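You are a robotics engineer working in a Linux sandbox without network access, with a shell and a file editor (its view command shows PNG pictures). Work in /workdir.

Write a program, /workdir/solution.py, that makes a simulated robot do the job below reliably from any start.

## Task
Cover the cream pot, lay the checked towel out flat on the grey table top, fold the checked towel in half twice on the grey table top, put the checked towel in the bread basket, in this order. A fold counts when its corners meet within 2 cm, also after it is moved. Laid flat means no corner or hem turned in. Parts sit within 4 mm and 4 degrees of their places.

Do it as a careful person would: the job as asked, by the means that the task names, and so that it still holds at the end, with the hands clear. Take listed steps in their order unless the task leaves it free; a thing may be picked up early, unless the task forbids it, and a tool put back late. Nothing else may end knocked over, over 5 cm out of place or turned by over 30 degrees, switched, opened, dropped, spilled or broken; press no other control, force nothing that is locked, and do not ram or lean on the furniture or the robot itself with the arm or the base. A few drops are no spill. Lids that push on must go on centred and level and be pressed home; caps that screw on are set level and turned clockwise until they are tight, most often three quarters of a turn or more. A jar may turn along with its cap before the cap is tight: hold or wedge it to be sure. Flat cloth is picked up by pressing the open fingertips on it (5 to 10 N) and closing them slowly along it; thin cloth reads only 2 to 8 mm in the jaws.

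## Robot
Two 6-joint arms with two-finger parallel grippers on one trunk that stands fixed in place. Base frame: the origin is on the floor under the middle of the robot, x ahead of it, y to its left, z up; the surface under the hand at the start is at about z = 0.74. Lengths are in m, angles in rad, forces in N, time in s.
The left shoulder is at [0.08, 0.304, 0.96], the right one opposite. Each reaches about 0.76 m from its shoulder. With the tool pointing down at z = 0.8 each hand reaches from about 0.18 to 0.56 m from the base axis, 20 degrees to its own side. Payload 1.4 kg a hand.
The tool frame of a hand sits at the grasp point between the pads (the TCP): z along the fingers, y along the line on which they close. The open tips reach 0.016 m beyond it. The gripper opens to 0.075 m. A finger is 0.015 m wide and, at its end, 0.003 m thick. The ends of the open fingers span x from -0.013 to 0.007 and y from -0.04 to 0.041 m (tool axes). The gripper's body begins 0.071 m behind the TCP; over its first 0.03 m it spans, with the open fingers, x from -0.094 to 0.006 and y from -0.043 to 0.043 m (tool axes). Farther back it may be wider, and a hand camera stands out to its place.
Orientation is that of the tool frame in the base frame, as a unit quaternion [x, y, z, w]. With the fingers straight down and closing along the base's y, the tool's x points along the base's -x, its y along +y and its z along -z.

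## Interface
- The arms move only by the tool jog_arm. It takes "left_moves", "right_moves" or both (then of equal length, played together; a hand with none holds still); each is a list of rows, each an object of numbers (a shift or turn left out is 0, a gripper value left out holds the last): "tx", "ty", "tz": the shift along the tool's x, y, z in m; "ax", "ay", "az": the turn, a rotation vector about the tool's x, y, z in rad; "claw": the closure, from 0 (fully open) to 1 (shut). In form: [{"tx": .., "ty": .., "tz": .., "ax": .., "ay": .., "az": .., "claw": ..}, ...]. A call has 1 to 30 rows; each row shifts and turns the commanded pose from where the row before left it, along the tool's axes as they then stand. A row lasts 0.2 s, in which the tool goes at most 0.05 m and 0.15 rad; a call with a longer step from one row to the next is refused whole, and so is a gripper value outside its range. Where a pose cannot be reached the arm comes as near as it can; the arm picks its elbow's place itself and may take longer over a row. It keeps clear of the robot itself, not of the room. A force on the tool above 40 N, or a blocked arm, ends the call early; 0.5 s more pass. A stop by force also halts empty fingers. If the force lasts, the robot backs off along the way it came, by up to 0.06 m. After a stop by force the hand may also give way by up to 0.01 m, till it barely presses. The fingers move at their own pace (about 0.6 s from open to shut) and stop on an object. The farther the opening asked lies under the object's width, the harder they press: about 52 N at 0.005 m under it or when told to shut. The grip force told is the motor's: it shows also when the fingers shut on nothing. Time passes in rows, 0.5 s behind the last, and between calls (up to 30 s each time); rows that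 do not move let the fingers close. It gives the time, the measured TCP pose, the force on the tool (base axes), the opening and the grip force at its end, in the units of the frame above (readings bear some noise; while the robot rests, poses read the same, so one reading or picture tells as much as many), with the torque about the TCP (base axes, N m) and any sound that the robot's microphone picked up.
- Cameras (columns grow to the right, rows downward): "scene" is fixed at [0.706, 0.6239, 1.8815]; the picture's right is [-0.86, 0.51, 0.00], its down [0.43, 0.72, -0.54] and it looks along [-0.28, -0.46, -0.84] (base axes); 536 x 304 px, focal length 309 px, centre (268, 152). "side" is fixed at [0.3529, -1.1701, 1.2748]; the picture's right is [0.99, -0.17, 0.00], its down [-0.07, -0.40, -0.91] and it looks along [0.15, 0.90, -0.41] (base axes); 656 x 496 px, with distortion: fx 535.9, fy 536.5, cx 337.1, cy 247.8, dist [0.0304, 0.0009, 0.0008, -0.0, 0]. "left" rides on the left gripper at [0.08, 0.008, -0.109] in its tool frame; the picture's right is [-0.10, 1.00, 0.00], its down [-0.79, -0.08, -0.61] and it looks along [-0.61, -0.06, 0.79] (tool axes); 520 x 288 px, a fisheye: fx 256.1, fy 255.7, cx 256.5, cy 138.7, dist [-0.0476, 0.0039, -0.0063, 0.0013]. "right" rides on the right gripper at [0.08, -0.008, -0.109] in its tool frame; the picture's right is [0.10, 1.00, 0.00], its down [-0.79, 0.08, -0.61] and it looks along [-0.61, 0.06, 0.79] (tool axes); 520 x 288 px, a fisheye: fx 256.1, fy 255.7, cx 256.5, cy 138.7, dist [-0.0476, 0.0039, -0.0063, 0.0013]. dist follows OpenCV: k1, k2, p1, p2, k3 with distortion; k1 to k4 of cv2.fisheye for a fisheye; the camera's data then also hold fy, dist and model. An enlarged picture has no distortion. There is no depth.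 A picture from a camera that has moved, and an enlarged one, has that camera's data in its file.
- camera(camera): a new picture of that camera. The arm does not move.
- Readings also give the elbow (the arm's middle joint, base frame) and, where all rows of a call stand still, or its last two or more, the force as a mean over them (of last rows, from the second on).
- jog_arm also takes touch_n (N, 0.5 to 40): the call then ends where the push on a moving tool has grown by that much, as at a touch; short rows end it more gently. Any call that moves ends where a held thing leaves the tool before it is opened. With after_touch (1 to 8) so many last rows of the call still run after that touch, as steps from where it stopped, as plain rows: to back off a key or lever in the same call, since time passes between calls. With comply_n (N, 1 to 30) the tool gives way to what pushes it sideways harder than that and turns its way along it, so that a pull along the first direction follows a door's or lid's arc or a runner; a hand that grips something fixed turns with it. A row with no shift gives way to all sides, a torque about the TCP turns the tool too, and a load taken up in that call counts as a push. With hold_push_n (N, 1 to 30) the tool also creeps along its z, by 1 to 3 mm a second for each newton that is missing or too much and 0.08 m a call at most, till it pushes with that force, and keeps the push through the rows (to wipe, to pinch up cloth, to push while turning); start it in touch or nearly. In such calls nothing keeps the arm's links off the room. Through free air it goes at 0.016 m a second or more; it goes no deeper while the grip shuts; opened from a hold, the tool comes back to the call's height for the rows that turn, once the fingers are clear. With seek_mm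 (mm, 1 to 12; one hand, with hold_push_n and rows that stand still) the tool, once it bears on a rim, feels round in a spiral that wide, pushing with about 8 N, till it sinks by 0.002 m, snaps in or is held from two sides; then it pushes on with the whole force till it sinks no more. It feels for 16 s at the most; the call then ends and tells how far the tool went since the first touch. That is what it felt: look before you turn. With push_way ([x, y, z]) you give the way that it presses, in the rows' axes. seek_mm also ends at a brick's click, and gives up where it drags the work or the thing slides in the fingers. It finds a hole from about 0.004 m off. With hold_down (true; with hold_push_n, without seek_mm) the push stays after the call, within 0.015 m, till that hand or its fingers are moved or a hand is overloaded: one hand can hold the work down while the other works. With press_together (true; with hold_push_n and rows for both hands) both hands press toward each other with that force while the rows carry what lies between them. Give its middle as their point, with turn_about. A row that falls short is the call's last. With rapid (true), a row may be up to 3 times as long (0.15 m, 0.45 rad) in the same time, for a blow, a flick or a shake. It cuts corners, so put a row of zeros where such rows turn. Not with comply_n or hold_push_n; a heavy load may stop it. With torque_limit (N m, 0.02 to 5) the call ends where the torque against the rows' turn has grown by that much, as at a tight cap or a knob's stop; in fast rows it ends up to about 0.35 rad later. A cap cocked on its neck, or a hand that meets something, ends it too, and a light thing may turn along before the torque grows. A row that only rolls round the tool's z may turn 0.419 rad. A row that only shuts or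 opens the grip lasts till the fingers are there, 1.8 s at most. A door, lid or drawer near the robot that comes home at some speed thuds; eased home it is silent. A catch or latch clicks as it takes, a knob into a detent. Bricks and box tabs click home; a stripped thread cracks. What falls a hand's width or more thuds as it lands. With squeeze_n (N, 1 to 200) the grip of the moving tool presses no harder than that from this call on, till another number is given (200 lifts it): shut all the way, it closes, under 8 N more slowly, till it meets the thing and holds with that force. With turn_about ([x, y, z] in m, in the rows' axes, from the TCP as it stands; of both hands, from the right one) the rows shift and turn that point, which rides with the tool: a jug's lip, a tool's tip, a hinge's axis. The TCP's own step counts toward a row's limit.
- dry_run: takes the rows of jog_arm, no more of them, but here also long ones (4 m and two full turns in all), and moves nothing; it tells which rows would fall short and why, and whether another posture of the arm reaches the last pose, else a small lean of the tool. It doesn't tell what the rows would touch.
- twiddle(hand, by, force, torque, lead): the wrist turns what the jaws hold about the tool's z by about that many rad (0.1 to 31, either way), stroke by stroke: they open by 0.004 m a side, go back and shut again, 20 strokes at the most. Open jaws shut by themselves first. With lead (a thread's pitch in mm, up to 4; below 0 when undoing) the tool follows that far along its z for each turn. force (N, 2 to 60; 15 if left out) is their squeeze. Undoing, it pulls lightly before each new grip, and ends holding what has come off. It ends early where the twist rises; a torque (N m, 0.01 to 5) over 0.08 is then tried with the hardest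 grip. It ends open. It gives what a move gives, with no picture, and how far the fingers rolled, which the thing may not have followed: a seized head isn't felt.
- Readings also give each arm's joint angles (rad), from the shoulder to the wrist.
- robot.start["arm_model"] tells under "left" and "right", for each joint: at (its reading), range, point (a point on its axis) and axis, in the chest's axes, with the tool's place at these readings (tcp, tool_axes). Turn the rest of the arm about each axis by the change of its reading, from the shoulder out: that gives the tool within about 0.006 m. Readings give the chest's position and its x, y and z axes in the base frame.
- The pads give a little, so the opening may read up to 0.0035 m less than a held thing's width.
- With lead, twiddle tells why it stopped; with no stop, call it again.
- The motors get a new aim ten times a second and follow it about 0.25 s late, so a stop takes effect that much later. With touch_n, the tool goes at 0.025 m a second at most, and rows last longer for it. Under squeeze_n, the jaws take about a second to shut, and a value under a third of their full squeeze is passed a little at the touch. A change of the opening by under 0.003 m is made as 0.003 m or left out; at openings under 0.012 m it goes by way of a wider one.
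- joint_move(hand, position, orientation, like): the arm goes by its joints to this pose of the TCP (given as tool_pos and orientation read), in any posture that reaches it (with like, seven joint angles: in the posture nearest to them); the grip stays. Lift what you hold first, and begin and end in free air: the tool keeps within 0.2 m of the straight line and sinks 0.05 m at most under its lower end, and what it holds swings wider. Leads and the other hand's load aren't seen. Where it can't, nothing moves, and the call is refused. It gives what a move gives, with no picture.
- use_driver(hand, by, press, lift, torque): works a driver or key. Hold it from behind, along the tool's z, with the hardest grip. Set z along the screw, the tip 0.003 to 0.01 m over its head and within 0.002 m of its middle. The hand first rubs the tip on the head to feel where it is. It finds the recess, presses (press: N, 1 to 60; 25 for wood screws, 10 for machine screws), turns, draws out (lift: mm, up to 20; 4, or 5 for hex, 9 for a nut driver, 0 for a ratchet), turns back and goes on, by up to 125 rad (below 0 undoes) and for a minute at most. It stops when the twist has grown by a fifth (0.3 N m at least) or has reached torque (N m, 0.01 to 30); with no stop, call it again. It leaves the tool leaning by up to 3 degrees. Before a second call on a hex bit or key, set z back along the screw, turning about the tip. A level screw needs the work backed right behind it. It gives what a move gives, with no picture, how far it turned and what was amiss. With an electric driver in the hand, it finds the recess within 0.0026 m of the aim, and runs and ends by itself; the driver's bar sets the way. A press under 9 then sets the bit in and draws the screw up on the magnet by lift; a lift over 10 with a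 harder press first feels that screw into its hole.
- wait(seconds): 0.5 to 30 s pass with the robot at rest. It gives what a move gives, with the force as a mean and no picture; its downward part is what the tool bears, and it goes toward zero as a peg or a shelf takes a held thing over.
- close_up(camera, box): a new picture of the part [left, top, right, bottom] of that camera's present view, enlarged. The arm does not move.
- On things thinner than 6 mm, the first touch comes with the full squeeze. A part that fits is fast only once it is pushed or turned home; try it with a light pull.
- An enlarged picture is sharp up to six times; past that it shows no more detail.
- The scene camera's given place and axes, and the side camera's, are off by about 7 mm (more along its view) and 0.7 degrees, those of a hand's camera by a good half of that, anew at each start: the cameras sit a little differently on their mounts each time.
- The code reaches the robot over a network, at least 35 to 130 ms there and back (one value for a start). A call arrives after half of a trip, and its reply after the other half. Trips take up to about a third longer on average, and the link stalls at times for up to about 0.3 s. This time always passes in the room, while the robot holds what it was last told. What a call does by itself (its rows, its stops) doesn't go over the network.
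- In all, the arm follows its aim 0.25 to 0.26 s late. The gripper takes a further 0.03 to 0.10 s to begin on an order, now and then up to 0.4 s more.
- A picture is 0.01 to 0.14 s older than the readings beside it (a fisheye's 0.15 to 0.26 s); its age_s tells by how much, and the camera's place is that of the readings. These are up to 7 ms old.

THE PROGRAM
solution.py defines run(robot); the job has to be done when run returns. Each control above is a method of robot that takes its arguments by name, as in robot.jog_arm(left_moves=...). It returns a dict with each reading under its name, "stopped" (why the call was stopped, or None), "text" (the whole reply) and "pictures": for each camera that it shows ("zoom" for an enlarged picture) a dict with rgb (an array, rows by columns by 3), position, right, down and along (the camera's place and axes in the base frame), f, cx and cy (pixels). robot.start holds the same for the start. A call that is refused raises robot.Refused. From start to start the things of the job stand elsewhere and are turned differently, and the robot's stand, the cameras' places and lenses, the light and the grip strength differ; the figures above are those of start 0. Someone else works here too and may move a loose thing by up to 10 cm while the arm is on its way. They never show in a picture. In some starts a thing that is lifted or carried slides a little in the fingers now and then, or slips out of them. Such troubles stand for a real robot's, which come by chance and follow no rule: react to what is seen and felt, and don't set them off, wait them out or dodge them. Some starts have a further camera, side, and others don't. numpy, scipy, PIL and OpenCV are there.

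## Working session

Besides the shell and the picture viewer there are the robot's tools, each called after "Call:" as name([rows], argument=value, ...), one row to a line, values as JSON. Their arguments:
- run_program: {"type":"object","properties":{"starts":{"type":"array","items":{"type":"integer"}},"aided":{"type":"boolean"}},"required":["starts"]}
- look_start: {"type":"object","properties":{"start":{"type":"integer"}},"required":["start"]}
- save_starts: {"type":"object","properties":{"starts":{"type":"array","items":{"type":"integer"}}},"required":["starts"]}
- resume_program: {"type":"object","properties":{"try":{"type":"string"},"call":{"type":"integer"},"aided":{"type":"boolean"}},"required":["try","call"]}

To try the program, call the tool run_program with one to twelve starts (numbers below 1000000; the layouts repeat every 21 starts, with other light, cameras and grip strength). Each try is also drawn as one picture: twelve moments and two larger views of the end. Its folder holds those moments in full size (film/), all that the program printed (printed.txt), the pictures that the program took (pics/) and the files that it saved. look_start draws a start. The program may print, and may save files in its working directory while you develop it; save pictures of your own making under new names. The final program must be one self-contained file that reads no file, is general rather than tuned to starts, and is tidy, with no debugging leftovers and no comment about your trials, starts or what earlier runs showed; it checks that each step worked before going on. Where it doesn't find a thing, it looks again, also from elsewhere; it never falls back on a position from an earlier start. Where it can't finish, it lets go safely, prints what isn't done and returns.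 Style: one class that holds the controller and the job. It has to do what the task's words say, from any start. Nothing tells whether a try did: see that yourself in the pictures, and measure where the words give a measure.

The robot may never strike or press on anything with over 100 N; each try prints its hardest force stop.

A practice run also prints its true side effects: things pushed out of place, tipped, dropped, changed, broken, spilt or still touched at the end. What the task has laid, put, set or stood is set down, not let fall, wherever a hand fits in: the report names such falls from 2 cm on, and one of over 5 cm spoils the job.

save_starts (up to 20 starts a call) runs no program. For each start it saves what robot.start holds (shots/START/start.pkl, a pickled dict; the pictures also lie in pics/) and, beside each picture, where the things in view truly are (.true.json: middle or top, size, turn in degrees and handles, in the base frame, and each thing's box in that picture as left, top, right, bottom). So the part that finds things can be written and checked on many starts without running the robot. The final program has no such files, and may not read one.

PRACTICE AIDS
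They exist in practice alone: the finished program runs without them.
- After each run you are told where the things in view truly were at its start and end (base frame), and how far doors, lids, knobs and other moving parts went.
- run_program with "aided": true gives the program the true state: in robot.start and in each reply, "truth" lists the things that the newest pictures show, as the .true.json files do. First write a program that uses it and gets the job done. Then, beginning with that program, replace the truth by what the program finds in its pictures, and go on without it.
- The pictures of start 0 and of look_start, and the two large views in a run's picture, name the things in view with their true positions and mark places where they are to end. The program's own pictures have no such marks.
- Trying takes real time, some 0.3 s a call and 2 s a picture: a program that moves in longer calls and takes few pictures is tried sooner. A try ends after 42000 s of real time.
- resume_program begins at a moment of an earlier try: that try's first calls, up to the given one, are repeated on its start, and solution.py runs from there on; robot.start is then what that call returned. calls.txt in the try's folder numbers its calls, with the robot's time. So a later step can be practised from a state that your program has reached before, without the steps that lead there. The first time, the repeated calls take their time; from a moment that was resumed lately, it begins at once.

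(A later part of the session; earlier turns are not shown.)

```bash
cd /workdir; for s in 153 155 156 157 158 160 166; do echo == $s; grep -E "misses|hem \[|FOLDED|drawn|tilted" runs/067_start$s/out.txt | cut -c1-170 | head -14; done
```

```text
== 153
[475 784s 5876r] misses {'left': np.float64(-5.2), 'right': np.float64(-6.6)}
[482 789s 5901r] misses {'left': np.float64(-1.3), 'right': np.float64(-5.0)}
[488 794s 5945r] misses {'right': np.float64(-4.3)}
[495 800s 5998r] misses {'right': np.float64(1.5)}
[519 829s 6209r] FOLDED 0.527 [10.  10.3] WORST 25 GAP [[11, -10, 4], [-16, -19, 32], [25, -454, -20], [2, 463, -8]]
[527 841s 6239r] misses {'right': np.float64(-3.0)}
[537 854s 6367r] hem [-13. -16.] [-9.659  3.355] [0.458 0.056 0.74  0.005 0.    0.   ] {'left': np.float64(0.00038646311962109436), 'right': np.float64(0.0065351224637477
[549 867s 6516r] shot2 tilted gaps [[14, -6, 7], [-76, 26, -7], [93, -30, 20], [-3, -2, -6]] at [[528, 117, 846], [435, 147, 826], [511, 121, 833], [514, 123, 839]] [[416
[559 885s 6689r] shot2 drawn gaps [[3, -5, -1], [-12, -16, 29], [17, 9, -31], [-2, 2, 1]] at [[541, 267, 741], [524, 258, 772], [536, 274, 743], [538, 272, 742]] [[435, 7
[568 894s 6743r] FOLDED 0.266 [15.9 10.4] WORST 20 GAP [[4, -5, -1], [-12, -16, 29], [18, 8, -31], [-2, 3, 1]]
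== 155
[230 367s 2464r] misses {'left': np.float64(-4.7), 'right': np.float64(-7.7)}
[238 373s 2489r] misses {'left': np.float64(-1.6), 'right': np.float64(3.3)}
[261 398s 2715r] FOLDED 0.521 [ 7.5 16.7] WORST 6 GAP [[5, -4, 1], [-3, -3, 2], [22, -474, -1], [-14, 473, 0]]
[269 410s 2755r] misses {'right': np.float64(1.8)}
[276 424s 2977r] hem [ -9. -11.] [-5.017  5.276] [ 0.414 -0.043  0.74   0.013  0.15   0.   ] {'left': np.float64(-0.0020598544486819526), 'right': np.float64(-0.001381572
[287 441s 3161r] shot2 tilted gaps [[12, -6, 14], [-5, 1, 3], [21, -46, 12], [-4, 39, -1]] at [[487, -31, 839], [466, 15, 827], [471, 14, 824], [475, -25, 825]] [[379, 7,
[296 455s 3341r] shot2 drawn gaps [[2, -6, -2], [0, -6, 0], [5, 0, -5], [-3, 0, 3]] at [[485, 108, 741], [480, 108, 746], [480, 114, 746], [483, 114, 743]] [[381, -83, 76
[305 466s 3400r] FOLDED 0.263 [ 8.  16.6] WORST 8 GAP [[2, -6, -2], [0, -6, 1], [5, 0, -5], [-3, 0, 2]]
[323 498s 3561r] shot2 drawn gaps [[3, -7, 3], [-1, 0, 5], [10, -9, -2], [-6, 2, 0]] at [[717, -521, 748], [707, -512, 750], [708, -512, 745], [714, -514, 745]] [[564, -5
[326 501s 3603r] shot2 drawn gaps [[-13, 2, 0], [50, 108, 10], [-74, -108, -10], [11, 2, 0]] at [[513, -878, 741], [587, -770, 751], [537, -878, 741], [526, -880, 741]] [
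[329 505s 3705r] shot2 drawn gaps [[-8, -2, -3], [9, 112, 3], [-20, -121, -7], [3, 7, 1]] at [[483, -810, 751], [503, -689, 758], [494, -801, 755], [491, -808, 754]] [[32
[334 511s 3770r] FOLDED 0.283 [19.1 18.6] WORST 122 GAP [[-9, -1, -2], [5, 113, 4], [-16, -121, -7], [2, 7, 1]]
[527 834s 5791r] misses {'left': np.float64(-5.3), 'right': np.float64(-6.6)}
[535 840s 5816r] misses {'left': np.float64(0.0), 'right': np.float64(0.8)}
== 156
[395 638s 4628r] misses {'left': np.float64(-2.6), 'right': np.float64(-2.6)}
[417 666s 4841r] FOLDED 0.523 [10.1 16.4] WORST 7 GAP [[5, 0, 2], [3, -6, 6], [-1, -466, -1], [3, 472, -3]]
[425 678s 4878r] misses {'right': np.float64(-4.8)}
[432 684s 4903r] misses {'right': np.float64(0.4)}
[440 695s 5038r] hem [ -6. -10.] [-9.804  7.3  ] [ 0.454  0.051  0.74  -0.005  0.1    0.   ] {'left': np.float64(-0.004793723309653997), 'right': np.float64(-0.0009392816
[452 707s 5146r] shot2 tilted gaps [[-8, -2, 5], [-4, 1, 10], [9, -21, 4], [-13, 18, -9]] at [[498, 106, 839], [489, 127, 835], [493, 126, 825], [506, 108, 834]] [[418, 9
[462 725s 5300r] shot2 drawn gaps [[7, -13, 4], [0, -11, 7], [10, -4, -14], [-3, 2, 11]] at [[535, 262, 745], [525, 266, 759], [525, 277, 752], [528, 275, 741]] [[436, 76
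[471 734s 5337r] FOLDED 0.263 [12.9 13.6] WORST 19 GAP [[7, -13, 4], [0, -12, 6], [10, -4, -14], [-3, 3, 12]]
[489 764s 5473r] shot2 drawn gaps [[7, -14, 2], [0, -6, 8], [10, -14, -15], [-3, 6, 9]] at [[708, -256, 743], [698, -242, 758], [698, -236, 750], [701, -242, 741]] [[574,
[492 767s 5518r] shot2 drawn gaps [[-11, -11, 0], [-8, -3, 6], [-4, -11, -16], [1, 3, 10]] at [[622, -528, 741], [626, -517, 757], [634, -514, 751], [633, -517, 741]] [[5
[495 770s 5561r] shot2 drawn gaps [[-9, -5, 2], [-8, 2, 7], [-6, -13, -17], [5, 6, 12]] at [[497, -531, 748], [503, -518, 765], [511, -520, 758], [506, -526, 746]] [[340,
[500 776s 5606r] FOLDED 0.278 [15.4 17. ] WORST 18 GAP [[-9, -5, 2], [-9, 2, 7], [-5, -13, -17], [5, 6, 12]]
== 157
[220 363s 2225r] misses {'left': np.float64(-5.2), 'right': np.float64(-2.8)}
[225 368s 2266r] misses {'left': np.float64(3.8)}
[232 374s 2327r] misses {'left': np.float64(-2.1)}
[255 405s 2560r] FOLDED 0.526 [ 7. 18.] WORST 9 GAP [[8, -3, 5], [9, -3, 0], [1, -474, 5], [-2, 474, 0]]
[263 417s 2593r] misses {'right': np.float64(-2.8)}
[273 431s 2731r] hem [-12. -20.] [-6.848 16.607] [0.454 0.046 0.74  0.    0.05  0.   ] {'left': np.float64(-0.006411013014570144), 'right': np.float64(-0.0008862406411549
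[284 444s 2921r] shot2 tilted gaps [[24, -15, 17], [-17, 22, 6], [40, -41, 11], [1, 4, 0]] at [[521, 112, 845], [481, 153, 834], [498, 131, 828], [497, 127, 828]] [[411, 
[294 462s 3177r] shot2 drawn gaps [[10, -8, -3], [4, -11, 0], [5, 2, -5], [1, 1, 2]] at [[540, 267, 742], [535, 265, 747], [531, 276, 747], [530, 275, 745]] [[434, 81, 76
[302 472s 3218r] FOLDED 0.267 [10.6 16.4] WORST 13 GAP [[10, -7, -3], [4, -11, 1], [5, 2, -6], [1, 2, 2]]
[320 503s 3438r] shot2 drawn gaps [[13, -3, -1], [6, -4, 1], [8, -2, -4], [-1, 3, 2]] at [[630, -164, 741], [622, -162, 745], [616, -158, 744], [617, -161, 742]] [[541, -
[323 506s 3483r] shot2 drawn gaps [[-4, -12, 1], [-3, -4, 3], [-4, -9, -3], [3, 1, 1]] at [[680, -512, 742], [684, -503, 745], [687, -499, 742], [684, -500, 741]] [[566, 
[326 510s 3528r] shot2 drawn gaps [[-3, -8, -1], [-4, -1, 1], [-1, -11, -3], [2, 4, 1]] at [[580, -511, 749], [581, -500, 752], [585, -499, 751], [583, -503, 750]] [[380,
[331 516s 3569r] FOLDED 0.276 [12.1 15.5] WORST 13 GAP [[-3, -8, -1], [-4, -1, 1], [-1, -11, -3], [2, 4, 1]]
== 158
[210 346s 2094r] misses {'left': np.float64(-3.9), 'right': np.float64(-6.9)}
[216 350s 2124r] misses {'left': np.float64(-6.1), 'right': np.float64(-2.1)}
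[223 357s 2194r] misses {'left': np.float64(2.0)}
[247 388s 2452r] FOLDED 0.52 [11.2 18. ] WORST 6 GAP [[2, -4, 1], [2, -6, 0], [7, -475, 0], [-7, 477, 1]]
[255 401s 2486r] misses {'right': np.float64(-2.5)}
[264 418s 2674r] hem [ -6. -15.] [-5.737  9.334] [ 0.462  0.053  0.74  -0.009  0.05   0.   ] {'left': np.float64(-0.0017306182555271166), 'right': np.float64(0.0062990917
[276 435s 2907r] shot2 tilted gaps [[4, 6, 20], [-25, 16, 1], [36, -15, 20], [-7, 5, -1]] at [[517, 143, 851], [481, 158, 831], [506, 142, 830], [513, 137, 831]] [[423, 1
[286 452s 3111r] shot2 drawn gaps [[7, -11, -1], [-1, -12, -1], [11, -2, -4], [-3, 3, 4]] at [[546, 260, 742], [535, 262, 746], [536, 274, 747], [539, 271, 743]] [[434, 7
[295 463s 3181r] FOLDED 0.272 [15.1 13.7] WORST 16 GAP [[7, -11, -1], [-2, -11, -1], [12, -2, -4], [-3, 2, 4]]
[313 496s 3446r] shot2 drawn gaps [[12, -7, 0], [2, -7, 2], [15, -2, -6], [-5, 2, 4]] at [[651, -298, 741], [636, -296, 747], [634, -289, 745], [639, -291, 741]] [[560, -
[316 499s 3493r] shot2 drawn gaps [[-13, -8, 0], [-6, 1, 6], [-10, -14, -6], [3, 5, 0]] at [[636, -675, 741], [646, -661, 747], [652, -662, 741], [649, -667, 741]] [[553,
[319 502s 3548r] shot2 drawn gaps [[-7, -6, 0], [-6, 2, 2], [-1, -14, -4], [0, 6, 2]] at [[558, -634, 749], [559, -620, 753], [565, -622, 751], [565, -628, 749]] [[370, -
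[324 509s 3584r] FOLDED 0.285 [17.2 19.8] WORST 14 GAP [[-6, -6, 0], [-6, 2, 2], [-1, -14, -4], [1, 6, 2]]
== 160
[233 371s 2195r] misses {'left': np.float64(-5.6), 'right': np.float64(-6.2)}
[239 375s 2222r] misses {'left': np.float64(-7.1), 'right': np.float64(-0.9)}
[244 380s 2264r] misses {'left': np.float64(-0.3)}
[267 410s 2489r] FOLDED 0.53 [ 9. 12.] WORST 7 GAP [[1, -1, 2], [7, -1, -1], [-1, -475, -3], [-5, 475, 6]]
[273 420s 2520r] misses {'right': np.float64(1.6)}
[281 432s 2695r] hem [ -8. -12.] [-7.908  7.046] [0.423 0.047 0.74  0.    0.    0.   ] {'left': np.float64(0.0008671929335620776), 'right': np.float64(0.00445591775475007
[293 445s 2993r] shot2 tilted gaps [[26, -28, 23], [-43, 22, -2], [79, -55, 26], [-10, 5, -1]] at [[505, 103, 853], [426, 158, 827], [469, 136, 829], [479, 131, 830]] [[3
[303 463s 3275r] shot2 drawn gaps [[7, -12, 3], [3, -7, -2], [0, -4, -3], [4, -1, 8]] at [[498, 263, 745], [498, 267, 748], [495, 274, 750], [491, 275, 742]] [[385, 80, 7
[312 473s 3364r] FOLDED 0.258 [11.1  4.6] WORST 15 GAP [[7, -13, 3], [3, -7, -2], [0, -4, -3], [4, -2, 8]]
[519 849s 5916r] misses {'left': np.float64(-4.8), 'right': np.float64(-3.0)}
[524 853s 5958r] misses {'left': np.float64(-7.6)}
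[531 860s 6016r] misses {'left': np.float64(0.9)}
[554 890s 6216r] FOLDED 0.529 [ 9.7 11.8] WORST 6 GAP [[2, -5, 3], [6, -2, 4], [-3, -475, -7], [-1, 472, 6]]
[562 902s 6249r] misses {'right': np.float64(-3.8)}
== 166
[207 337s 2100r] misses {'left': np.float64(-3.8), 'right': np.float64(-3.0)}
[213 342s 2167r] misses {'left': np.float64(-5.7)}
[219 348s 2220r] misses {'left': np.float64(3.9)}
[224 352s 2263r] misses {'left': np.float64(-4.3)}
[247 382s 2489r] FOLDED 0.529 [11.8 12.4] WORST 4 GAP [[4, 2, 1], [3, 0, 4], [-1, -471, -3], [2, 473, 0]]
[255 394s 2522r] misses {'right': np.float64(-0.3)}
[263 406s 2667r] hem [-11. -14.] [-9.556 10.738] [ 0.423  0.048  0.74  -0.008  0.     0.   ] {'left': np.float64(-0.0011240359858737392), 'right': np.float64(0.0045768324
[275 420s 2867r] shot2 tilted gaps [[10, -6, 21], [6, 27, 9], [17, -39, 19], [-13, 6, -7]] at [[505, 77, 857], [488, 116, 838], [482, 89, 829], [495, 83, 836]] [[381, 97,
[286 438s 3097r] shot2 drawn gaps [[2, -9, 1], [1, -3, 5], [7, -9, -5], [-6, 3, 1]] at [[500, 261, 745], [493, 270, 750], [492, 273, 745], [498, 270, 744]] [[390, 77, 768
[295 448s 3152r] FOLDED 0.262 [15.1  7. ] WORST 15 GAP [[2, -9, 0], [1, -4, 6], [7, -9, -6], [-6, 4, 0]]
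[313 481s 3400r] shot2 drawn gaps [[5, -11, 2], [1, 0, 4], [11, -14, -2], [-7, 3, 0]] at [[656, -329, 743], [645, -315, 745], [644, -315, 741], [651, -318, 741]] [[534, -
[316 484s 3451r] shot2 drawn gaps [[-11, -6, 0], [1, -1, 1], [-13, -14, -1], [1, 9, 0]] at [[570, -628, 741], [583, -614, 742], [582, -613, 741], [581, -622, 741]] [[483,
[319 487s 3508r] shot2 drawn gaps [[-10, -2, 0], [-1, 1, 6], [-14, -15, -5], [5, 12, -1]] at [[467, -612, 749], [481, -597, 754], [482, -598, 748], [477, -610, 749]] [[30
[324 494s 3554r] FOLDED 0.286 [21.7 17.7] WORST 21 GAP [[-10, -2, 0], [-2, 1, 6], [-13, -15, -5], [5, 12, -1]]
```

```bash
cd /workdir && ls -d runs/06[2-6]* && cat tmp/t1.py | head -70; for r in runs/06[2-6]*; do echo == $r; grep -E "FOLDED 0.2" $r/out.txt | cut -c1-200; done
```

```text
runs/062_start142
runs/063_start142
runs/064_start143
runs/065_start143
runs/066_start143
ORDER={'061_start142':[2,1,0,3],'061_start131':[2,1,0,3],'061_start143':[2,1,0,3],'061_start130':[2,1,0,3]}
def rel(J,R,tag,cams=()):
    C=true(J,R)[V.get('order',[2,1,0,3])]; P=C.mean(0)
    for cam in cams:
        if cam in R.start['pictures']: dev_zoom(J,cam,P+[-.03,-.02,.03],.11)
    D=C-np.median(C,0)
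    R.say(tag,'x',mm(D[:,0]),'y',mm(D[:,1]),'z',mm(D[:,2]),'max',round(1000*max(norm((a-b)[:2]) for a in C for b in C)),round(1000*max(norm(a-b) for a in C for b in C)),'from hand',mm(P-J.fingertips('left')),'table',mm(J.on_table(P)),mm(P[2]-.74))
def held(J):
    J.place['right']=rolled(np.r_[J.fingertips('right'),J.table_turn,.15,0],1.1); J.place['left']=np.r_[J.fingertips('left'),J.table_turn,0,0]
def pair(J,apart,far,tilt):
    ahead,h,k=way(J.table_turn),J.table_turn,tilt/.42; tip=far+k*np.array([-.025,.05]); z=.24+.05*k
    return {'left':[place_at(tip,z,h+.05-.1*k,.19+.43*k,-.45)],'right':[place_at(tip-np.cos(tilt)*apart*ahead,z-np.sin(tilt)*apart,h-.05+.15*k,.12+.45*k,.7-.03*k)]}
def course(J,rows):
    lane=max(-.215,J.abreast(.3))
    return [place_at(J.spot(lane+a,TABLE_HALF[1]-i),z,J.table_turn+h,lean,cant) for i,a,z,h,lean,cant in rows]
def finish(J,R):
    J.let_go(['left'],.025); J.park('left'); rel(J,R,'END',('side','scene'))
def experiment(R):
    J,s=restore(R); J.note=lambda *a:None
    if V.get('held',1):
        held(J); apart,far=norm(J.fingertips('left')-J.fingertips('right'))+.004,J.place['left'][:2].copy()
        for k,t in enumerate(V['tilts']): J.move(pair(J,apart,far,t),pace=.03,rest=2); rel(J,R,'tilt %.2f'%t,('side','scene')*(k in(0,len(V['tilts'])-1)))
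        J.let_go(['right'],.03); J.park('right'); rel(J,R,'alone')
    else: J.place['left']=np.r_[J.fingertips('left'),V['at']]
    for part in V['comb']:
        J.move({'left':course(J,part)},pace=.022 if part[0][2]<.2 else .035,rest=1); rel(J,R,'comb %s'%(part[-1],),('side',))
    finish(J,R)
== runs/062_start142
== runs/063_start142
== runs/064_start143
[56 700s 588r] FOLDED 0.269 [17.   8.2] GAP [[-2, 7, 0], [-2, -1, -2], [6, 0, -8], [-6, 8, 10]] at [[539, 267, 741], [533, 267, 749], [535, 268, 751], [541, 260, 741]]
== runs/065_start143
== runs/066_start143
```

```bash
cd /workdir && for s in 155 157 158 166; do echo == $s; awk '/DONE/{f=1} f' runs/067_start$s/out.txt | grep -v -E "TRUE|^\[[0-9]+ [0-9]+s [0-9]+r\] (left|right) \[|setting|flat\?|  towel|shot|laid" | cut -c1-150 | head -42; done
```

```text
== 155
[342 524s 3807r] DONE
[342 524s 3807r] COVERED
[357 546s 3870r] ROUND 0.28 [] []
[365 561s 3959r] pinched {'right': 0.0047}
[377 584s 4141r] corner left [ 0.42  -0.242] 0
[382 593s 4227r] pinched {'left': 0.0018}
[384 600s 4284r] TROUBLE the towel has slipped from the jaws
[395 610s 4333r] ROUND 0.21 [] [np.float64(-0.4), np.float64(-0.83), np.float64(0.67), np.float64(-0.96), np.float64(-0.34)]
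[403 625s 4421r] pinched {'left': 0.0055}
[415 646s 4566r] corner right [0.492 0.082] 0.64
[421 658s 4640r] pinched {'right': 0.002}
[429 675s 4773r] corner left [ 0.302 -0.046] -0.25
[434 686s 4907r] pinched {'left': 0.0025}
[436 696s 4994r] !! stopped: stopped in row 12 (left hand): the force on the tool changed by as much as was asked; the commanded pose now lies on the 
[436 696s 4994r] stretched 0.5
[446 711s 5123r] corner left [ 0.28  -0.002] 0.78
[452 723s 5226r] pinched {'left': 0.0025}
[454 730s 5273r] !! stopped: stopped in row 7 (left hand): the force on the tool changed by as much as was asked; the commanded pose now lies on the r
[454 730s 5273r] stretched 0.43
[454 730s 5273r] LAY 0.43 toward
[466 746s 5338r] ROUND 0.72 [(np.float64(0.75), np.True_, np.True_, np.True_), (np.float64(0.49), np.False_, np.False_, np.True_)] [np.float64(0.52), 
[468 752s 5348r] corner left [0.508 0.202] 0.7
[474 760s 5383r] pinched {'left': 0.0022}
[477 766s 5440r] corner right [ 0.488 -0.248] 0.38
[482 774s 5500r] pinched {'right': 0.0015}
[484 779s 5547r] stretched 0.428
[484 779s 5547r] LAY 0.428 away
[496 795s 5627r] ROUND 0.97 [(np.float64(1.02), np.False_, np.True_, np.False_), (np.float64(0.96), np.True_, np.True_, np.True_), (np.float64(0.68), 
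[496 795s 5627r] slide {'left': (array([ 0.212,  0.176,  0.74 , -0.009, -0.4  ,  0.   ]), array([-0.044,  0.003]))}
[500 804s 5670r] dragged {'left': (array([-0.064,  0.008,  0.005]), [2.6, 0.2, 10.8])}
[508 811s 5699r] ROUND 1.0 [(np.float64(1.03), np.False_, np.True_, np.True_), (np.float64(0.99), np.True_, np.True_, np.True_)] [np.float64(0.44), np
[508 811s 5699r] slide {'left': (array([ 0.5 ,  0.18,  0.74, -0.01,  0.  ,  0.  ]), array([ 0.028, -0.004])), 'right': (array([ 0.495, -0.251,  0.74 ,
[512 821s 5741r] dragged {'left': (array([ 0.011, -0.   , -0.004]), [-4.8, 1.3, 8.3]), 'right': (array([-0.004, -0.003, -0.004]), [3.4, 3.0, 8.1])}
[520 827s 5770r] FLAT
[520 827s 5771r] aim [-1, 4, 3, 3, 5, 3, 3]
[527 834s 5791r] misses {'left': np.float64(-5.3), 'right': np.float64(-6.6)}
[535 840s 5816r] misses {'left': np.float64(0.0), 'right': np.float64(0.8)}
[540 851s 5923r] pinched {'left': 0.0022, 'right': 0.0027}
[542 851s 5927r] RIDGE [0.0022, 0.0027] [array([0.341, 0.197, 0.761]), array([ 0.347, -0.257,  0.76 ])]
[558 865s 6029r] FOLDED 0.525 [ 7. 18.] WORST 10 GAP [[2, 7, 6], [9, 5, 5], [2, 474, -1], [-9, -472, 2]]
[559 865s 6030r] aim [0, 0, 0, 0, 2, 2, 0]
[566 878s 6062r] misses {'right': np.float64(1.8)}
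== 157
[340 531s 3603r] DONE
[340 531s 3603r] COVERED
[355 554s 3665r] ROUND 0.27 [] []
[363 568s 3811r] pinched {'right': 0.0033}
[375 592s 3999r] corner left [0.418 0.02 ] 0.75
[380 600s 4043r] pinched {'left': 0.0067}
[388 618s 4161r] corner right [ 0.476 -0.074] -0.7
[394 635s 4296r] pinched {'right': 0.0037}
[396 643s 4364r] stretched 0.552
[404 658s 4521r] TROUBLE the towel's corner is not in view
[416 674s 4586r] ROUND 0.35 [] [np.float64(0.22), np.float64(-0.66), np.float64(-1.06), np.float64(-0.32)]
[424 694s 4710r] pinched {'left': 0.0052}
[436 716s 4898r] corner right [0.39  0.112] -1.14
[442 726s 4997r] pinched {'right': 0.0022}
[450 742s 5122r] corner left [0.492 0.03 ] 0.26
[456 752s 5208r] pinched {'left': 0.0022}
[458 762s 5284r] stretched 0.548
[466 777s 5400r] TROUBLE the towel's corner is not in view
[478 794s 5488r] ROUND 0.45 [] [np.float64(0.82), np.float64(0.27), np.float64(-1.06), np.float64(-1.2)]
[487 811s 5568r] pinched {'left': 0.0041}
[499 832s 5730r] corner right [0.464 0.06 ] -0.09
[504 844s 5814r] pinched {'right': 0.0033}
[512 861s 5945r] corner left [0.384 0.018] 0.35
[517 872s 6073r] pinched {'left': 0.0044}
[519 881s 6152r] !! stopped: stopped in row 10 (right hand): the force on the tool changed by as much as was asked; the commanded pose now lies on the
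[519 881s 6152r] stretched 0.456
[529 896s 6287r] corner left [0.446 0.286] -0.25
[534 904s 6376r] pinched {'left': 0.0041}
[536 912s 6477r] !! stopped: stopped in row 7 (right hand): the force on the tool changed by as much as was asked; the commanded pose now lies on the 
[536 912s 6477r] stretched 0.415
[536 912s 6477r] LAY 0.415 toward
[548 924s 6548r] ROUND 0.51 [] [np.float64(0.32), np.float64(-0.61), np.float64(-0.21), np.float64(0.08), np.float64(0.68)]
[548 924s 6548r] end
== 158
[333 524s 3617r] DONE
[333 524s 3617r] COVERED
[348 547s 3684r] ROUND 0.28 [] []
[357 566s 3918r] pinched {'right': 0.0036}
[370 592s 4112r] corner right [ 0.542 -0.246] -0.69
[375 605s 4175r] pinched {'right': 0.0048}
[383 622s 4354r] corner left [ 0.444 -0.134] -0.31
[388 631s 4441r] pinched {'left': 0.002}
[390 638s 4506r] !! stopped: stopped in row 6 (right hand): the force on the tool changed by as much as was asked; the commanded pose now lies on the 
[390 638s 4506r] stretched 0.317
[398 650s 4615r] TROUBLE the towel's corner is not in view
[410 665s 4718r] ROUND 0.29 [] [np.float64(-0.26), np.float64(-0.05), np.float64(-0.31), np.float64(-0.94), np.float64(-0.35)]
[418 685s 4847r] pinched {'left': 0.0032}
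[430 706s 5034r] corner right [0.284 0.06 ] 0.5
[436 714s 5094r] pinched {'right': 0.0032}
[444 733s 5264r] corner left [0.442 0.066] 0.83
[449 744s 5348r] pinched {'left': 0.0028}
[451 754s 5412r] stretched 0.557
[461 768s 5592r] corner left [0.398 0.12 ] 0.7
[466 776s 5694r] pinched {'left': 0.0022}
[468 783s 5782r] !! stopped: stopped in row 8 (right hand): the force on the tool changed by as much as was asked; the commanded pose now lies on the 
[468 783s 5782r] stretched 0.438
[468 783s 5782r] LAY 0.438 toward
[480 797s 5878r] ROUND 0.48 [(np.float64(0.34), np.True_, np.True_, np.False_)] [np.float64(0.51), np.float64(-0.0), np.float64(-1.32), np.float64(0.0
[482 802s 5892r] corner left [0.536 0.23 ] 0.84
[488 811s 5934r] pinched {'left': 0.0016}
[491 814s 5957r] corner right [ 0.302 -0.158] 0.46
[496 822s 6025r] pinched {'right': 0.0068}
[498 827s 6073r] stretched 0.44
[498 827s 6073r] LAY 0.44 toward
[510 844s 6167r] ROUND 0.45 [(np.float64(0.3), np.True_, np.False_, np.True_)] [np.float64(0.55), np.float64(0.4), np.float64(-1.28), np.float64(0.74)
[512 849s 6176r] corner left [0.504 0.168] 0.81
[518 862s 6233r] pinched {'left': 0.0038}
[521 864s 6255r] corner right [ 0.33  -0.172] 0.45
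[527 873s 6319r] pinched {'right': 0.0048}
[529 880s 6402r] stretched 0.431
[529 880s 6402r] LAY 0.431 toward
[541 896s 6521r] ROUND 0.32 [] [np.float64(-1.04), np.float64(-0.41), np.float64(-0.01), np.float64(0.26), np.float64(-0.25), np.float64(-0.78)]
[541 896s 6521r] end
== 166
[333 508s 3589r] DONE
[333 508s 3589r] COVERED
[348 531s 3658r] ROUND 0.28 [] []
[356 548s 3849r] pinched {'right': 0.0068}
[368 571s 4070r] corner left [ 0.406 -0.204] 0
[373 580s 4147r] pinched {'left': 0.0042}
[379 593s 4344r] TROUBLE the towel lies out of reach
[396 620s 4569r] ROUND 0.17 [] [np.float64(-0.73), np.float64(-0.61), np.float64(0.2), np.float64(0.55), np.float64(-0.81)]
[405 638s 4687r] pinched {'left': 0.0065}
[417 661s 4907r] corner right [0.37  0.162] -1.06
[422 673s 4999r] pinched {'right': 0.0068}
[428 685s 5147r] TROUBLE the towel lies out of reach
[445 712s 5318r] ROUND 0.04 [] [np.float64(0.12)]
[453 728s 5431r] pinched {'right': 0.0076}
[465 750s 5639r] corner left [ 0.324 -0.186] -0.6
[471 763s 5766r] pinched {'left': 0.0042}
[477 775s 5908r] TROUBLE the towel lies out of reach
[494 802s 6138r] ROUND 0.13 [] [np.float64(-0.35), np.float64(-1.22), np.float64(-1.13), np.float64(-0.67)]
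[502 819s 6250r] pinched {'left': 0.0087}
[514 846s 6544r] corner right [0.342 0.108] 0.77
[520 855s 6599r] pinched {'right': 0.0027}
[528 871s 6753r] corner left [0.378 0.096] 0.77
[533 882s 6820r] pinched {'left': 0.003}
[535 890s 6910r] stretched 0.58
[545 905s 7088r] corner left [0.292 0.178] 0.7
[550 913s 7199r] pinched {'left': 0.0015}
[552 919s 7260r] !! stopped: stopped in row 5 (right hand): the force on the tool changed by as much as was asked; the commanded pose now lies on the 
[552 919s 7260r] stretched 0.418
[552 919s 7260r] LAY 0.418 toward
[564 932s 7339r] ROUND 0.41 [] [np.float64(0.69), np.float64(-0.72), np.float64(-1.06), np.float64(0.69)]
[564 932s 7339r] end
```

```bash
cd /workdir && cat tmp/p4.py; OMP_NUM_THREADS=1 python3 tmp/rounds.py 067 2>&1 | cut -c1-900
```

```text
import sys; sys.path.insert(0,'.')
from dev import *
ims=[]; cols=int(sys.argv[2])
for a in sys.argv[3:]:
    s,ii=a.split(':'); J,V,L=any_job(f'{sys.argv[1]}_start{s}')
    for i in ii.split(','):
        try:
            t,C=towel_at(J,V,L,int(i)); ims.append(label(show_towel(t,pts=C),f'{s}:{i} a={t.area:.2f}'))
        except RuntimeError as e: print(s,i,e)
mont(ims,'tmp/m.png',cols,1560//cols)
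147 layout 0 [37] TROUBLE lid the lid is not where it was =0.23@88 
  114s ] s0.566 s0.406 toward(155) =0.59@167 
  250s (0.48,T,T,F)] s0.431 toward(193) =0.73@205 
  312s (0.98,T,T,T),(0.64,F,F,F)] s0.443 away(223) =0.9@235 
  364s (1.08,F,T,F),(0.51,T,F,T)] slide =0.94@247 
  383s (0.98,T,T,T)] slide =0.94@259 
  400s (0.99,T,T,T)] slide =0.94@271 
  420s (1.02,T,T,T)] slide =0.99@283 
  437s (0.98,T,T,T)] s0.435 away(300) =0.81@312 
  493s (0.99,F,T,F),(0.45,T,F,T),(0.3 slide =0.87@324 
  513s (1.01,T,T,T),(0.39,T,F,F)] slide =0.94@336 
  530s (0.85,T,T,T)] slide =0.93@348 
  548s (1.0,T,T,T)] slide =0.98@360 
  565s (0.98,T,T,T)] s0.421 away(378) =0.93@390 
  622s (1.02,F,T,F),(0.99,T,T,T)] slide =0.95@402 
  640s (1.02,T,T,T)] slide =0.98@414 
  658s (0.94,T,T,T)] slide =0.92@426 
  677s (1.03,T,T,T)] slide =1.0@438 
  694s (0.98,T,T,T)] s0.419 toward(456) =0.63@468 
  755s (0.67,T,T,F)] s0.43 toward(486) =0.7@498 
  806s (1.02,T,T,T),(0.78,F,F,F)] s0.422 away(514) =0.9@526 
  858s (0.97,T,T,T),(0.53,T,F,T)] slide =0.92@538 
  877s (0.99,T,T,T),(0.5,T,F,T)]
148 layout 1 =0.2@74 
  92s ] s0.474 s0.446 s0.574 s0.576 s0.42 toward(186) =0.63@198 
  318s (0.96,T,T,F),(0.39,F,F,T),(0.3 s0.441 toward(216) =0.72@228 
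  367s (1.11,T,T,T)] [246] TROUBLE the towel has slipped from the jaws =0.23@263 
  424s ] s0.446 s0.49 s0.508 s0.486 s0.58 s0.416 toward(391) =0.31@403 
  692s ] s0.486 s0.379 toward(445) =0.54@457 
  785s ] s0.582 s0.449 s0.591 s0.447 s0.564 s0.543 s0.575 s0.462 s0.57 s0.479 [636] TROUBLE the towel does not open =0.26@653 
  1168s ]
150 layout 3 [44] TROUBLE lid a move fell short (stopped in row 6 (left hand): the held thing left the tool; the commanded pose is now the =0.21@92 
  121s ] [124] TROUBLE the towel lies out of reach =0.28@141 
  224s ] s0.459 [165] TROUBLE the right hand cannot reach [0.69 0.1  1.12] [167] NOT DONE the right hand cannot reach [0.7  0.08 1.12]  ~~~~~~~~~~~~~~~~~^^^^^^
153 layout 6 =0.21@74 
  93s ] s0.586 s0.431 toward(134) =0.38@146 
  221s ] s0.577 s0.423 toward(205) =0.38@217 
  341s ] s0.507 s0.416 toward(259) =0.46@271 
  439s ] s0.546 s0.396 toward(339) =0.75@351 
  577s (0.51,T,F,T),(0.5,F,F,F)] s0.426 toward(368) =0.64@380 
  627s (0.87,T,T,T)] s0.429 away(399) =0.95@411 
  676s (0.76,F,F,F),(0.66,T,F,T)] s0.428 toward(427) =0.71@439 
  723s (0.92,T,T,T),(0.47,F,F,F)] s0.433 away(456) =0.94@468 
  [468] FLAT m{L-5.2,R-6.6} m{L-1.3,R-5.0} m{R-4.3} m{R1.5} 
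  [519] FOLDED 0.527 [10.  10.3] WORST 25 GAP [[11,-10,4],[-16,-19,32],[25,-454,-20],[2,463,-8]] m{R-3.0} 
  [568] FOLDED 0.266 [15.9 10.4] WORST 20 GAP [[4,-5,-1],[-12,-16,29],[18,8,-31],[-2,3,1]] [581] TROUBLE a move fell short (stopped in row 11 (right hand): the force on the tool changed by as much as was asked; the co =0.26@599 
  942s ]
155 layout 8 =0.21@75 
  99s ] [106] TROUBLE the towel lies out of reach =0.15@123 
  186s ] s0.579 s0.425 toward(181) =0.7@193 
  308s (0.9,T,T,T)] s0.442 away(211) =0.95@223 
  [223] FLAT m{L-4.7,R-7.7} m{L-1.6,R3.3} 
  [261] FOLDED 0.521 [ 7.5 16.7] WORST 6 GAP [[5,-4,1],[-3,-3,2],[22,-474,-1],[-14,473,0]] m{R1.8} 
  [305] FOLDED 0.263 [ 8.  16.6] WORST 8 GAP [[2,-6,-2],[0,-6,1],[5,0,-5],[-3,0,2]] scooped 0.0032 
  [334] FOLDED 0.283 [19.1 18.6] WORST 122 GAP [[-9,-1,-2],[5,113,4],[-16,-121,-7],[2,7,1]] [342] DONE =0.26@357 
  546s ] [384] TROUBLE the towel has slipped from the jaws =0.24@395 
  610s ] s0.5 s0.43 toward(454) =0.68@466 
  746s (0.75,T,T,T),(0.49,F,F,T)] s0.428 away(484) =0.91@496 
  795s (1.02,F,T,F),(0.96,T,T,T),(0.6 slide =0.98@508 
  811s (1.03,F,T,T),(0.99,T,T,T)] slide =0.98@520 
  [520] FLAT m{L-5.3,R-6.6} m{L0.0,R0.8} 
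  [558] FOLDED 0.525 [ 7. 18.] WORST 10 GAP [[2,7,6],[9,5,5],[2,474,-1],[-9,-472,2]] m{R1.8} [584] TROUBLE the towel has slipped from the jaws =0.15@601 
  931s ]
156 layout 9 =0.21@77 
  96s ] s0.47 s0.442 toward(137) =0.37@149 
  218s (0.58,T,F,F),(0.33,F,F,T)] s0.431 toward(167) =0.31@179 
  263s ] s0.541 s0.417 toward(220) =0.31@232 
  366s ] s0.489 s0.588 s0.436 toward(291) =0.74@303 
  497s (0.99,T,T,F),(0.35,F,F,F)] s0.424 toward(321) =0.64@333 
  546s (0.95,T,F,F),(0.58,F,F,T)] s0.43 toward(352) =0.73@364 
  595s (0.97,T,T,F),(0.58,F,F,F)] slide =0.71@376 
  611s (0.97,T,T,T)] slide =1.0@388 
  [388] FLAT m{L-2.6,R-2.6} 
  [417] FOLDED 0.523 [10.1 16.4] WORST 7 GAP [[5,0,2],[3,-6,6],[-1,-466,-1],[3,472,-3]] m{R-4.8} m{R0.4} 
  [471] FOLDED 0.263 [12.9 13.6] WORST 19 GAP [[7,-13,4],[0,-12,6],[10,-4,-14],[-3,3,12]] scooped 0.0034 
  [500] FOLDED 0.278 [15.4 17. ] WORST 18 GAP [[-9,-5,2],[-9,2,7],[-5,-13,-17],[5,6,12]] [509] DONE
157 layout 10 =0.22@72 
  97s ] s0.583 s0.428 toward(133) =0.7@145 
  225s (0.71,T,T,F),(0.65,F,F,F)] s0.433 toward(170) =0.74@182 
  293s (1.0,T,T,T),(0.51,F,F,T),(0.31 s0.432 away(201) =0.98@213 
  [213] FLAT m{L-5.2,R-2.8} m{L3.8} m{L-2.1} 
  [255] FOLDED 0.526 [ 7. 18.] WORST 9 GAP [[8,-3,5],[9,-3,0],[1,-474,5],[-2,474,0]] m{R-2.8} 
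  [302] FOLDED 0.267 [10.6 16.4] WORST 13 GAP [[10,-7,-3],[4,-11,1],[5,2,-6],[1,2,2]] scooped 0.0033 
  [331] FOLDED 0.276 [12.1 15.5] WORST 13 GAP [[-3,-8,-1],[-4,-1,1],[-1,-11,-3],[2,4,1]] [340] DONE =0.27@355 
  554s ] s0.552 [404] TROUBLE the towel's corner is not in view =0.37@416 
  674s ] s0.548 [466] TROUBLE the towel's corner is not in view =0.42@478 
  794s ] s0.456 s0.415 toward(536) =0.49@548 
  924s ]
158 layout 11 =0.2@72 
  98s ] s0.581 s0.416 toward(129) =0.68@141 
  225s (0.85,T,T,F)] s0.441 toward(160) =0.77@172 
  280s (0.93,T,T,T)] s0.433 away(191) =0.95@203 
  [203] FLAT m{L-3.9,R-6.9} m{L-6.1,R-2.1} m{L2.0} 
  [247] FOLDED 0.52 [11.2 18. ] WORST 6 GAP [[2,-4,1],[2,-6,0],[7,-475,0],[-7,477,1]] m{R-2.5} 
  [295] FOLDED 0.272 [15.1 13.7] WORST 16 GAP [[7,-11,-1],[-2,-11,-1],[12,-2,-4],[-3,2,4]] scooped 0.0032 
  [324] FOLDED 0.285 [17.2 19.8] WORST 14 GAP [[-6,-6,0],[-6,2,2],[-1,-14,-4],[1,6,2]] [333] DONE =0.27@348 
  547s ] s0.317 [398] TROUBLE the towel's corner is not in view =0.29@410 
  665s ] s0.557 s0.438 toward(468) =0.46@480 
  797s (0.34,T,T,F)] s0.44 toward(498) =0.43@510 
  844s (0.3,T,F,T)] s0.431 toward(529) =0.31@541 
  896s ]
160 layout 13 =0.23@72 
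  96s ] s0.579 s0.419 toward(131) =0.71@143 
  224s (0.94,T,T,F)] s0.439 toward(161) =0.67@173 
  274s (0.72,F,F,T),(0.59,T,T,T)] s0.433 away(190) =0.92@202 
  324s (1.0,F,T,F),(0.66,T,F,T)] slide =0.99@214 
  342s (1.01,T,T,T)] slide =0.98@226 
  [226] FLAT m{L-5.6,R-6.2} m{L-7.1,R-0.9} m{L-0.3} 
  [267] FOLDED 0.53 [ 9. 12.] WORST 7 GAP [[1,-1,2],[7,-1,-1],[-1,-475,-3],[-5,475,6]] m{R1.6} 
  [312] FOLDED 0.258 [11.1  4.6] WORST 15 GAP [[7,-13,3],[3,-7,-2],[0,-4,-3],[4,-2,8]] [325] TROUBLE a move fell short (stopped in row 10 (right hand): the force on the tool changed by as much as was asked; the co =0.26@343 
  523s ] s0.225 [369] TROUBLE a move fell short (out of reach) =0.18@386 
  610s ] s0.582 s0.423 toward(445) =0.76@457 
  748s (0.97,T,T,F),(0.57,F,F,T)] s0.442 toward(476) =0.79@488 
  801s (1.07,T,T,T),(0.79,F,F,T)] slide =0.66@500 
  820s (1.06,T,T,T)] slide =0.99@512 
  [512] FLAT m{L-4.8,R-3.0} m{L-7.6} m{L0.9} 
  [554] FOLDED 0.529 [ 9.7 11.8] WORST 6 GAP [[2,-5,3],[6,-2,4],[-3,-475,-7],[-1,472,6]] m{R-3.8} m{R0.4} 
  [608] FOLDED 0.258 [13.8  5.2] WORST 11 GAP [[5,-9,-1],[4,-9,5],[-1,0,-10],[2,0,4]] scooped 0.0033 
  [637] FOLDED 0.28 [10.8 20.9] WORST 15 GAP [[-10,-3,1],[-4,0,9],[-10,-4,-14],[4,1,6]] [646] DONE
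161 layout 14 =0.27@72 
  91s ] s0.554 s0.584 s0.437 toward(158) =0.35@170 
  263s ] s0.578 s0.425 toward(213) =0.69@225 
  362s ] s0.544 s0.438 toward(274) =0.3@286 
  478s ] [340] TROUBLE the jaws do not catch the corner =0.27@357 
  604s ] s0.549 s0.385 toward(416) =0.56@428 
  735s ] s0.567 s0.433 toward(470) [471] TROUBLE the towel has slipped from the jaws =0.37@488 
  857s ] s0.571 s0.437 toward(547) =0.4@559 
  986s ]
165 layout 18 =0.22@70 
  90s ] s0.518 s0.43 toward(129) =0.65@141 
  222s (0.77,T,F,F),(0.44,F,F,T)] s0.44 toward(159) =0.77@171 
  272s (0.95,F,T,T),(0.91,T,T,T)] slide =0.75@183 
  291s (0.95,T,T,T)] slide =0.78@195 
  308s (0.98,F,T,T),(0.89,T,T,T)] slide =0.77@207 
  327s (0.95,T,F,T)] slide =0.79@219 
  344s (0.98,F,T,T),(0.9,T,F,T)] s0.429 toward(236) =0.6@248 
  388s (0.81,T,T,T),(0.43,F,F,T)] s0.429 away(265) =0.81@277 
  439s (0.95,F,T,F),(0.58,T,F,T)] slide =0.91@289 
  459s (0.91,T,T,T)] slide =0.98@301 
  476s (0.95,T,T,T)] slide =0.89@313 
  495s (0.97,T,T,T)] slide =1.0@325 
  512s (0.95,T,T,T)] s0.424 away(343) =0.83@355 
  565s (0.77,T,F,T),(0.75,F,T,F),(0.3 slide =0.84@367 
  584s (0.9,T,T,T),(0.66,T,F,F)] slide =0.99@379 
  601s (0.96,T,T,T)] slide =0.86@391 
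  620s (0.96,T,T,T)] slide =1.0@403 
  637s (0.94,T,T,T)] s0.425 away(420) =0.88@432 
  688s (0.75,T,T,T)] slide =0.92@444 
  708s (0.88,T,T,T)] slide =0.97@456 
  725s (0.91,T,T,T)] slide =0.85@468 
  745s (0.94,T,T,T)] slide =1.0@480 
  762s (0.86,T,F,T)] s0.424 toward(497) =0.75@509 
  809s (0.82,T,F,F),(0.69,F,F,T)] s0.418 toward(534) =0.69@546 
  870s (0.93,T,T,T),(0.8,F,F,T)]
166 layout 19 =0.2@72 
  96s ] s0.582 s0.427 toward(129) =0.7@141 
  229s (0.58,T,T,F),(0.55,F,T,F)] s0.431 toward(158) =0.68@170 
  276s (1.04,T,T,T),(0.71,F,F,F)] s0.438 away(188) =0.99@200 
  [200] FLAT m{L-3.8,R-3.0} m{L-5.7} m{L3.9} m{L-4.3} 
  [247] FOLDED 0.529 [11.8 12.4] WORST 4 GAP [[4,2,1],[3,0,4],[-1,-471,-3],[2,473,0]] m{R-0.3} 
  [295] FOLDED 0.262 [15.1  7. ] WORST 15 GAP [[2,-9,0],[1,-4,6],[7,-9,-6],[-6,4,0]] scooped 0.003 
  [324] FOLDED 0.286 [21.7 17.7] WORST 21 GAP [[-10,-2,0],[-2,1,6],[-13,-15,-5],[5,12,-1]] [333] DONE =0.27@348 
  531s ] [379] TROUBLE the towel lies out of reach =0.15@396 
  620s ] [428] TROUBLE the towel lies out of reach =0.13@445 
  712s ] [477] TROUBLE the towel lies out of reach =0.12@494 
  802s ] s0.58 s0.418 toward(552) =0.41@564 
  932s ]
```

```bash
cd /workdir && OMP_NUM_THREADS=1 python3 tmp/p4.py 067 4 153:146,217,271 156:149,179,232 161:170,225,286,428,559 148:403,457 166:564 158:480,510
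```

```text
(no output)
```

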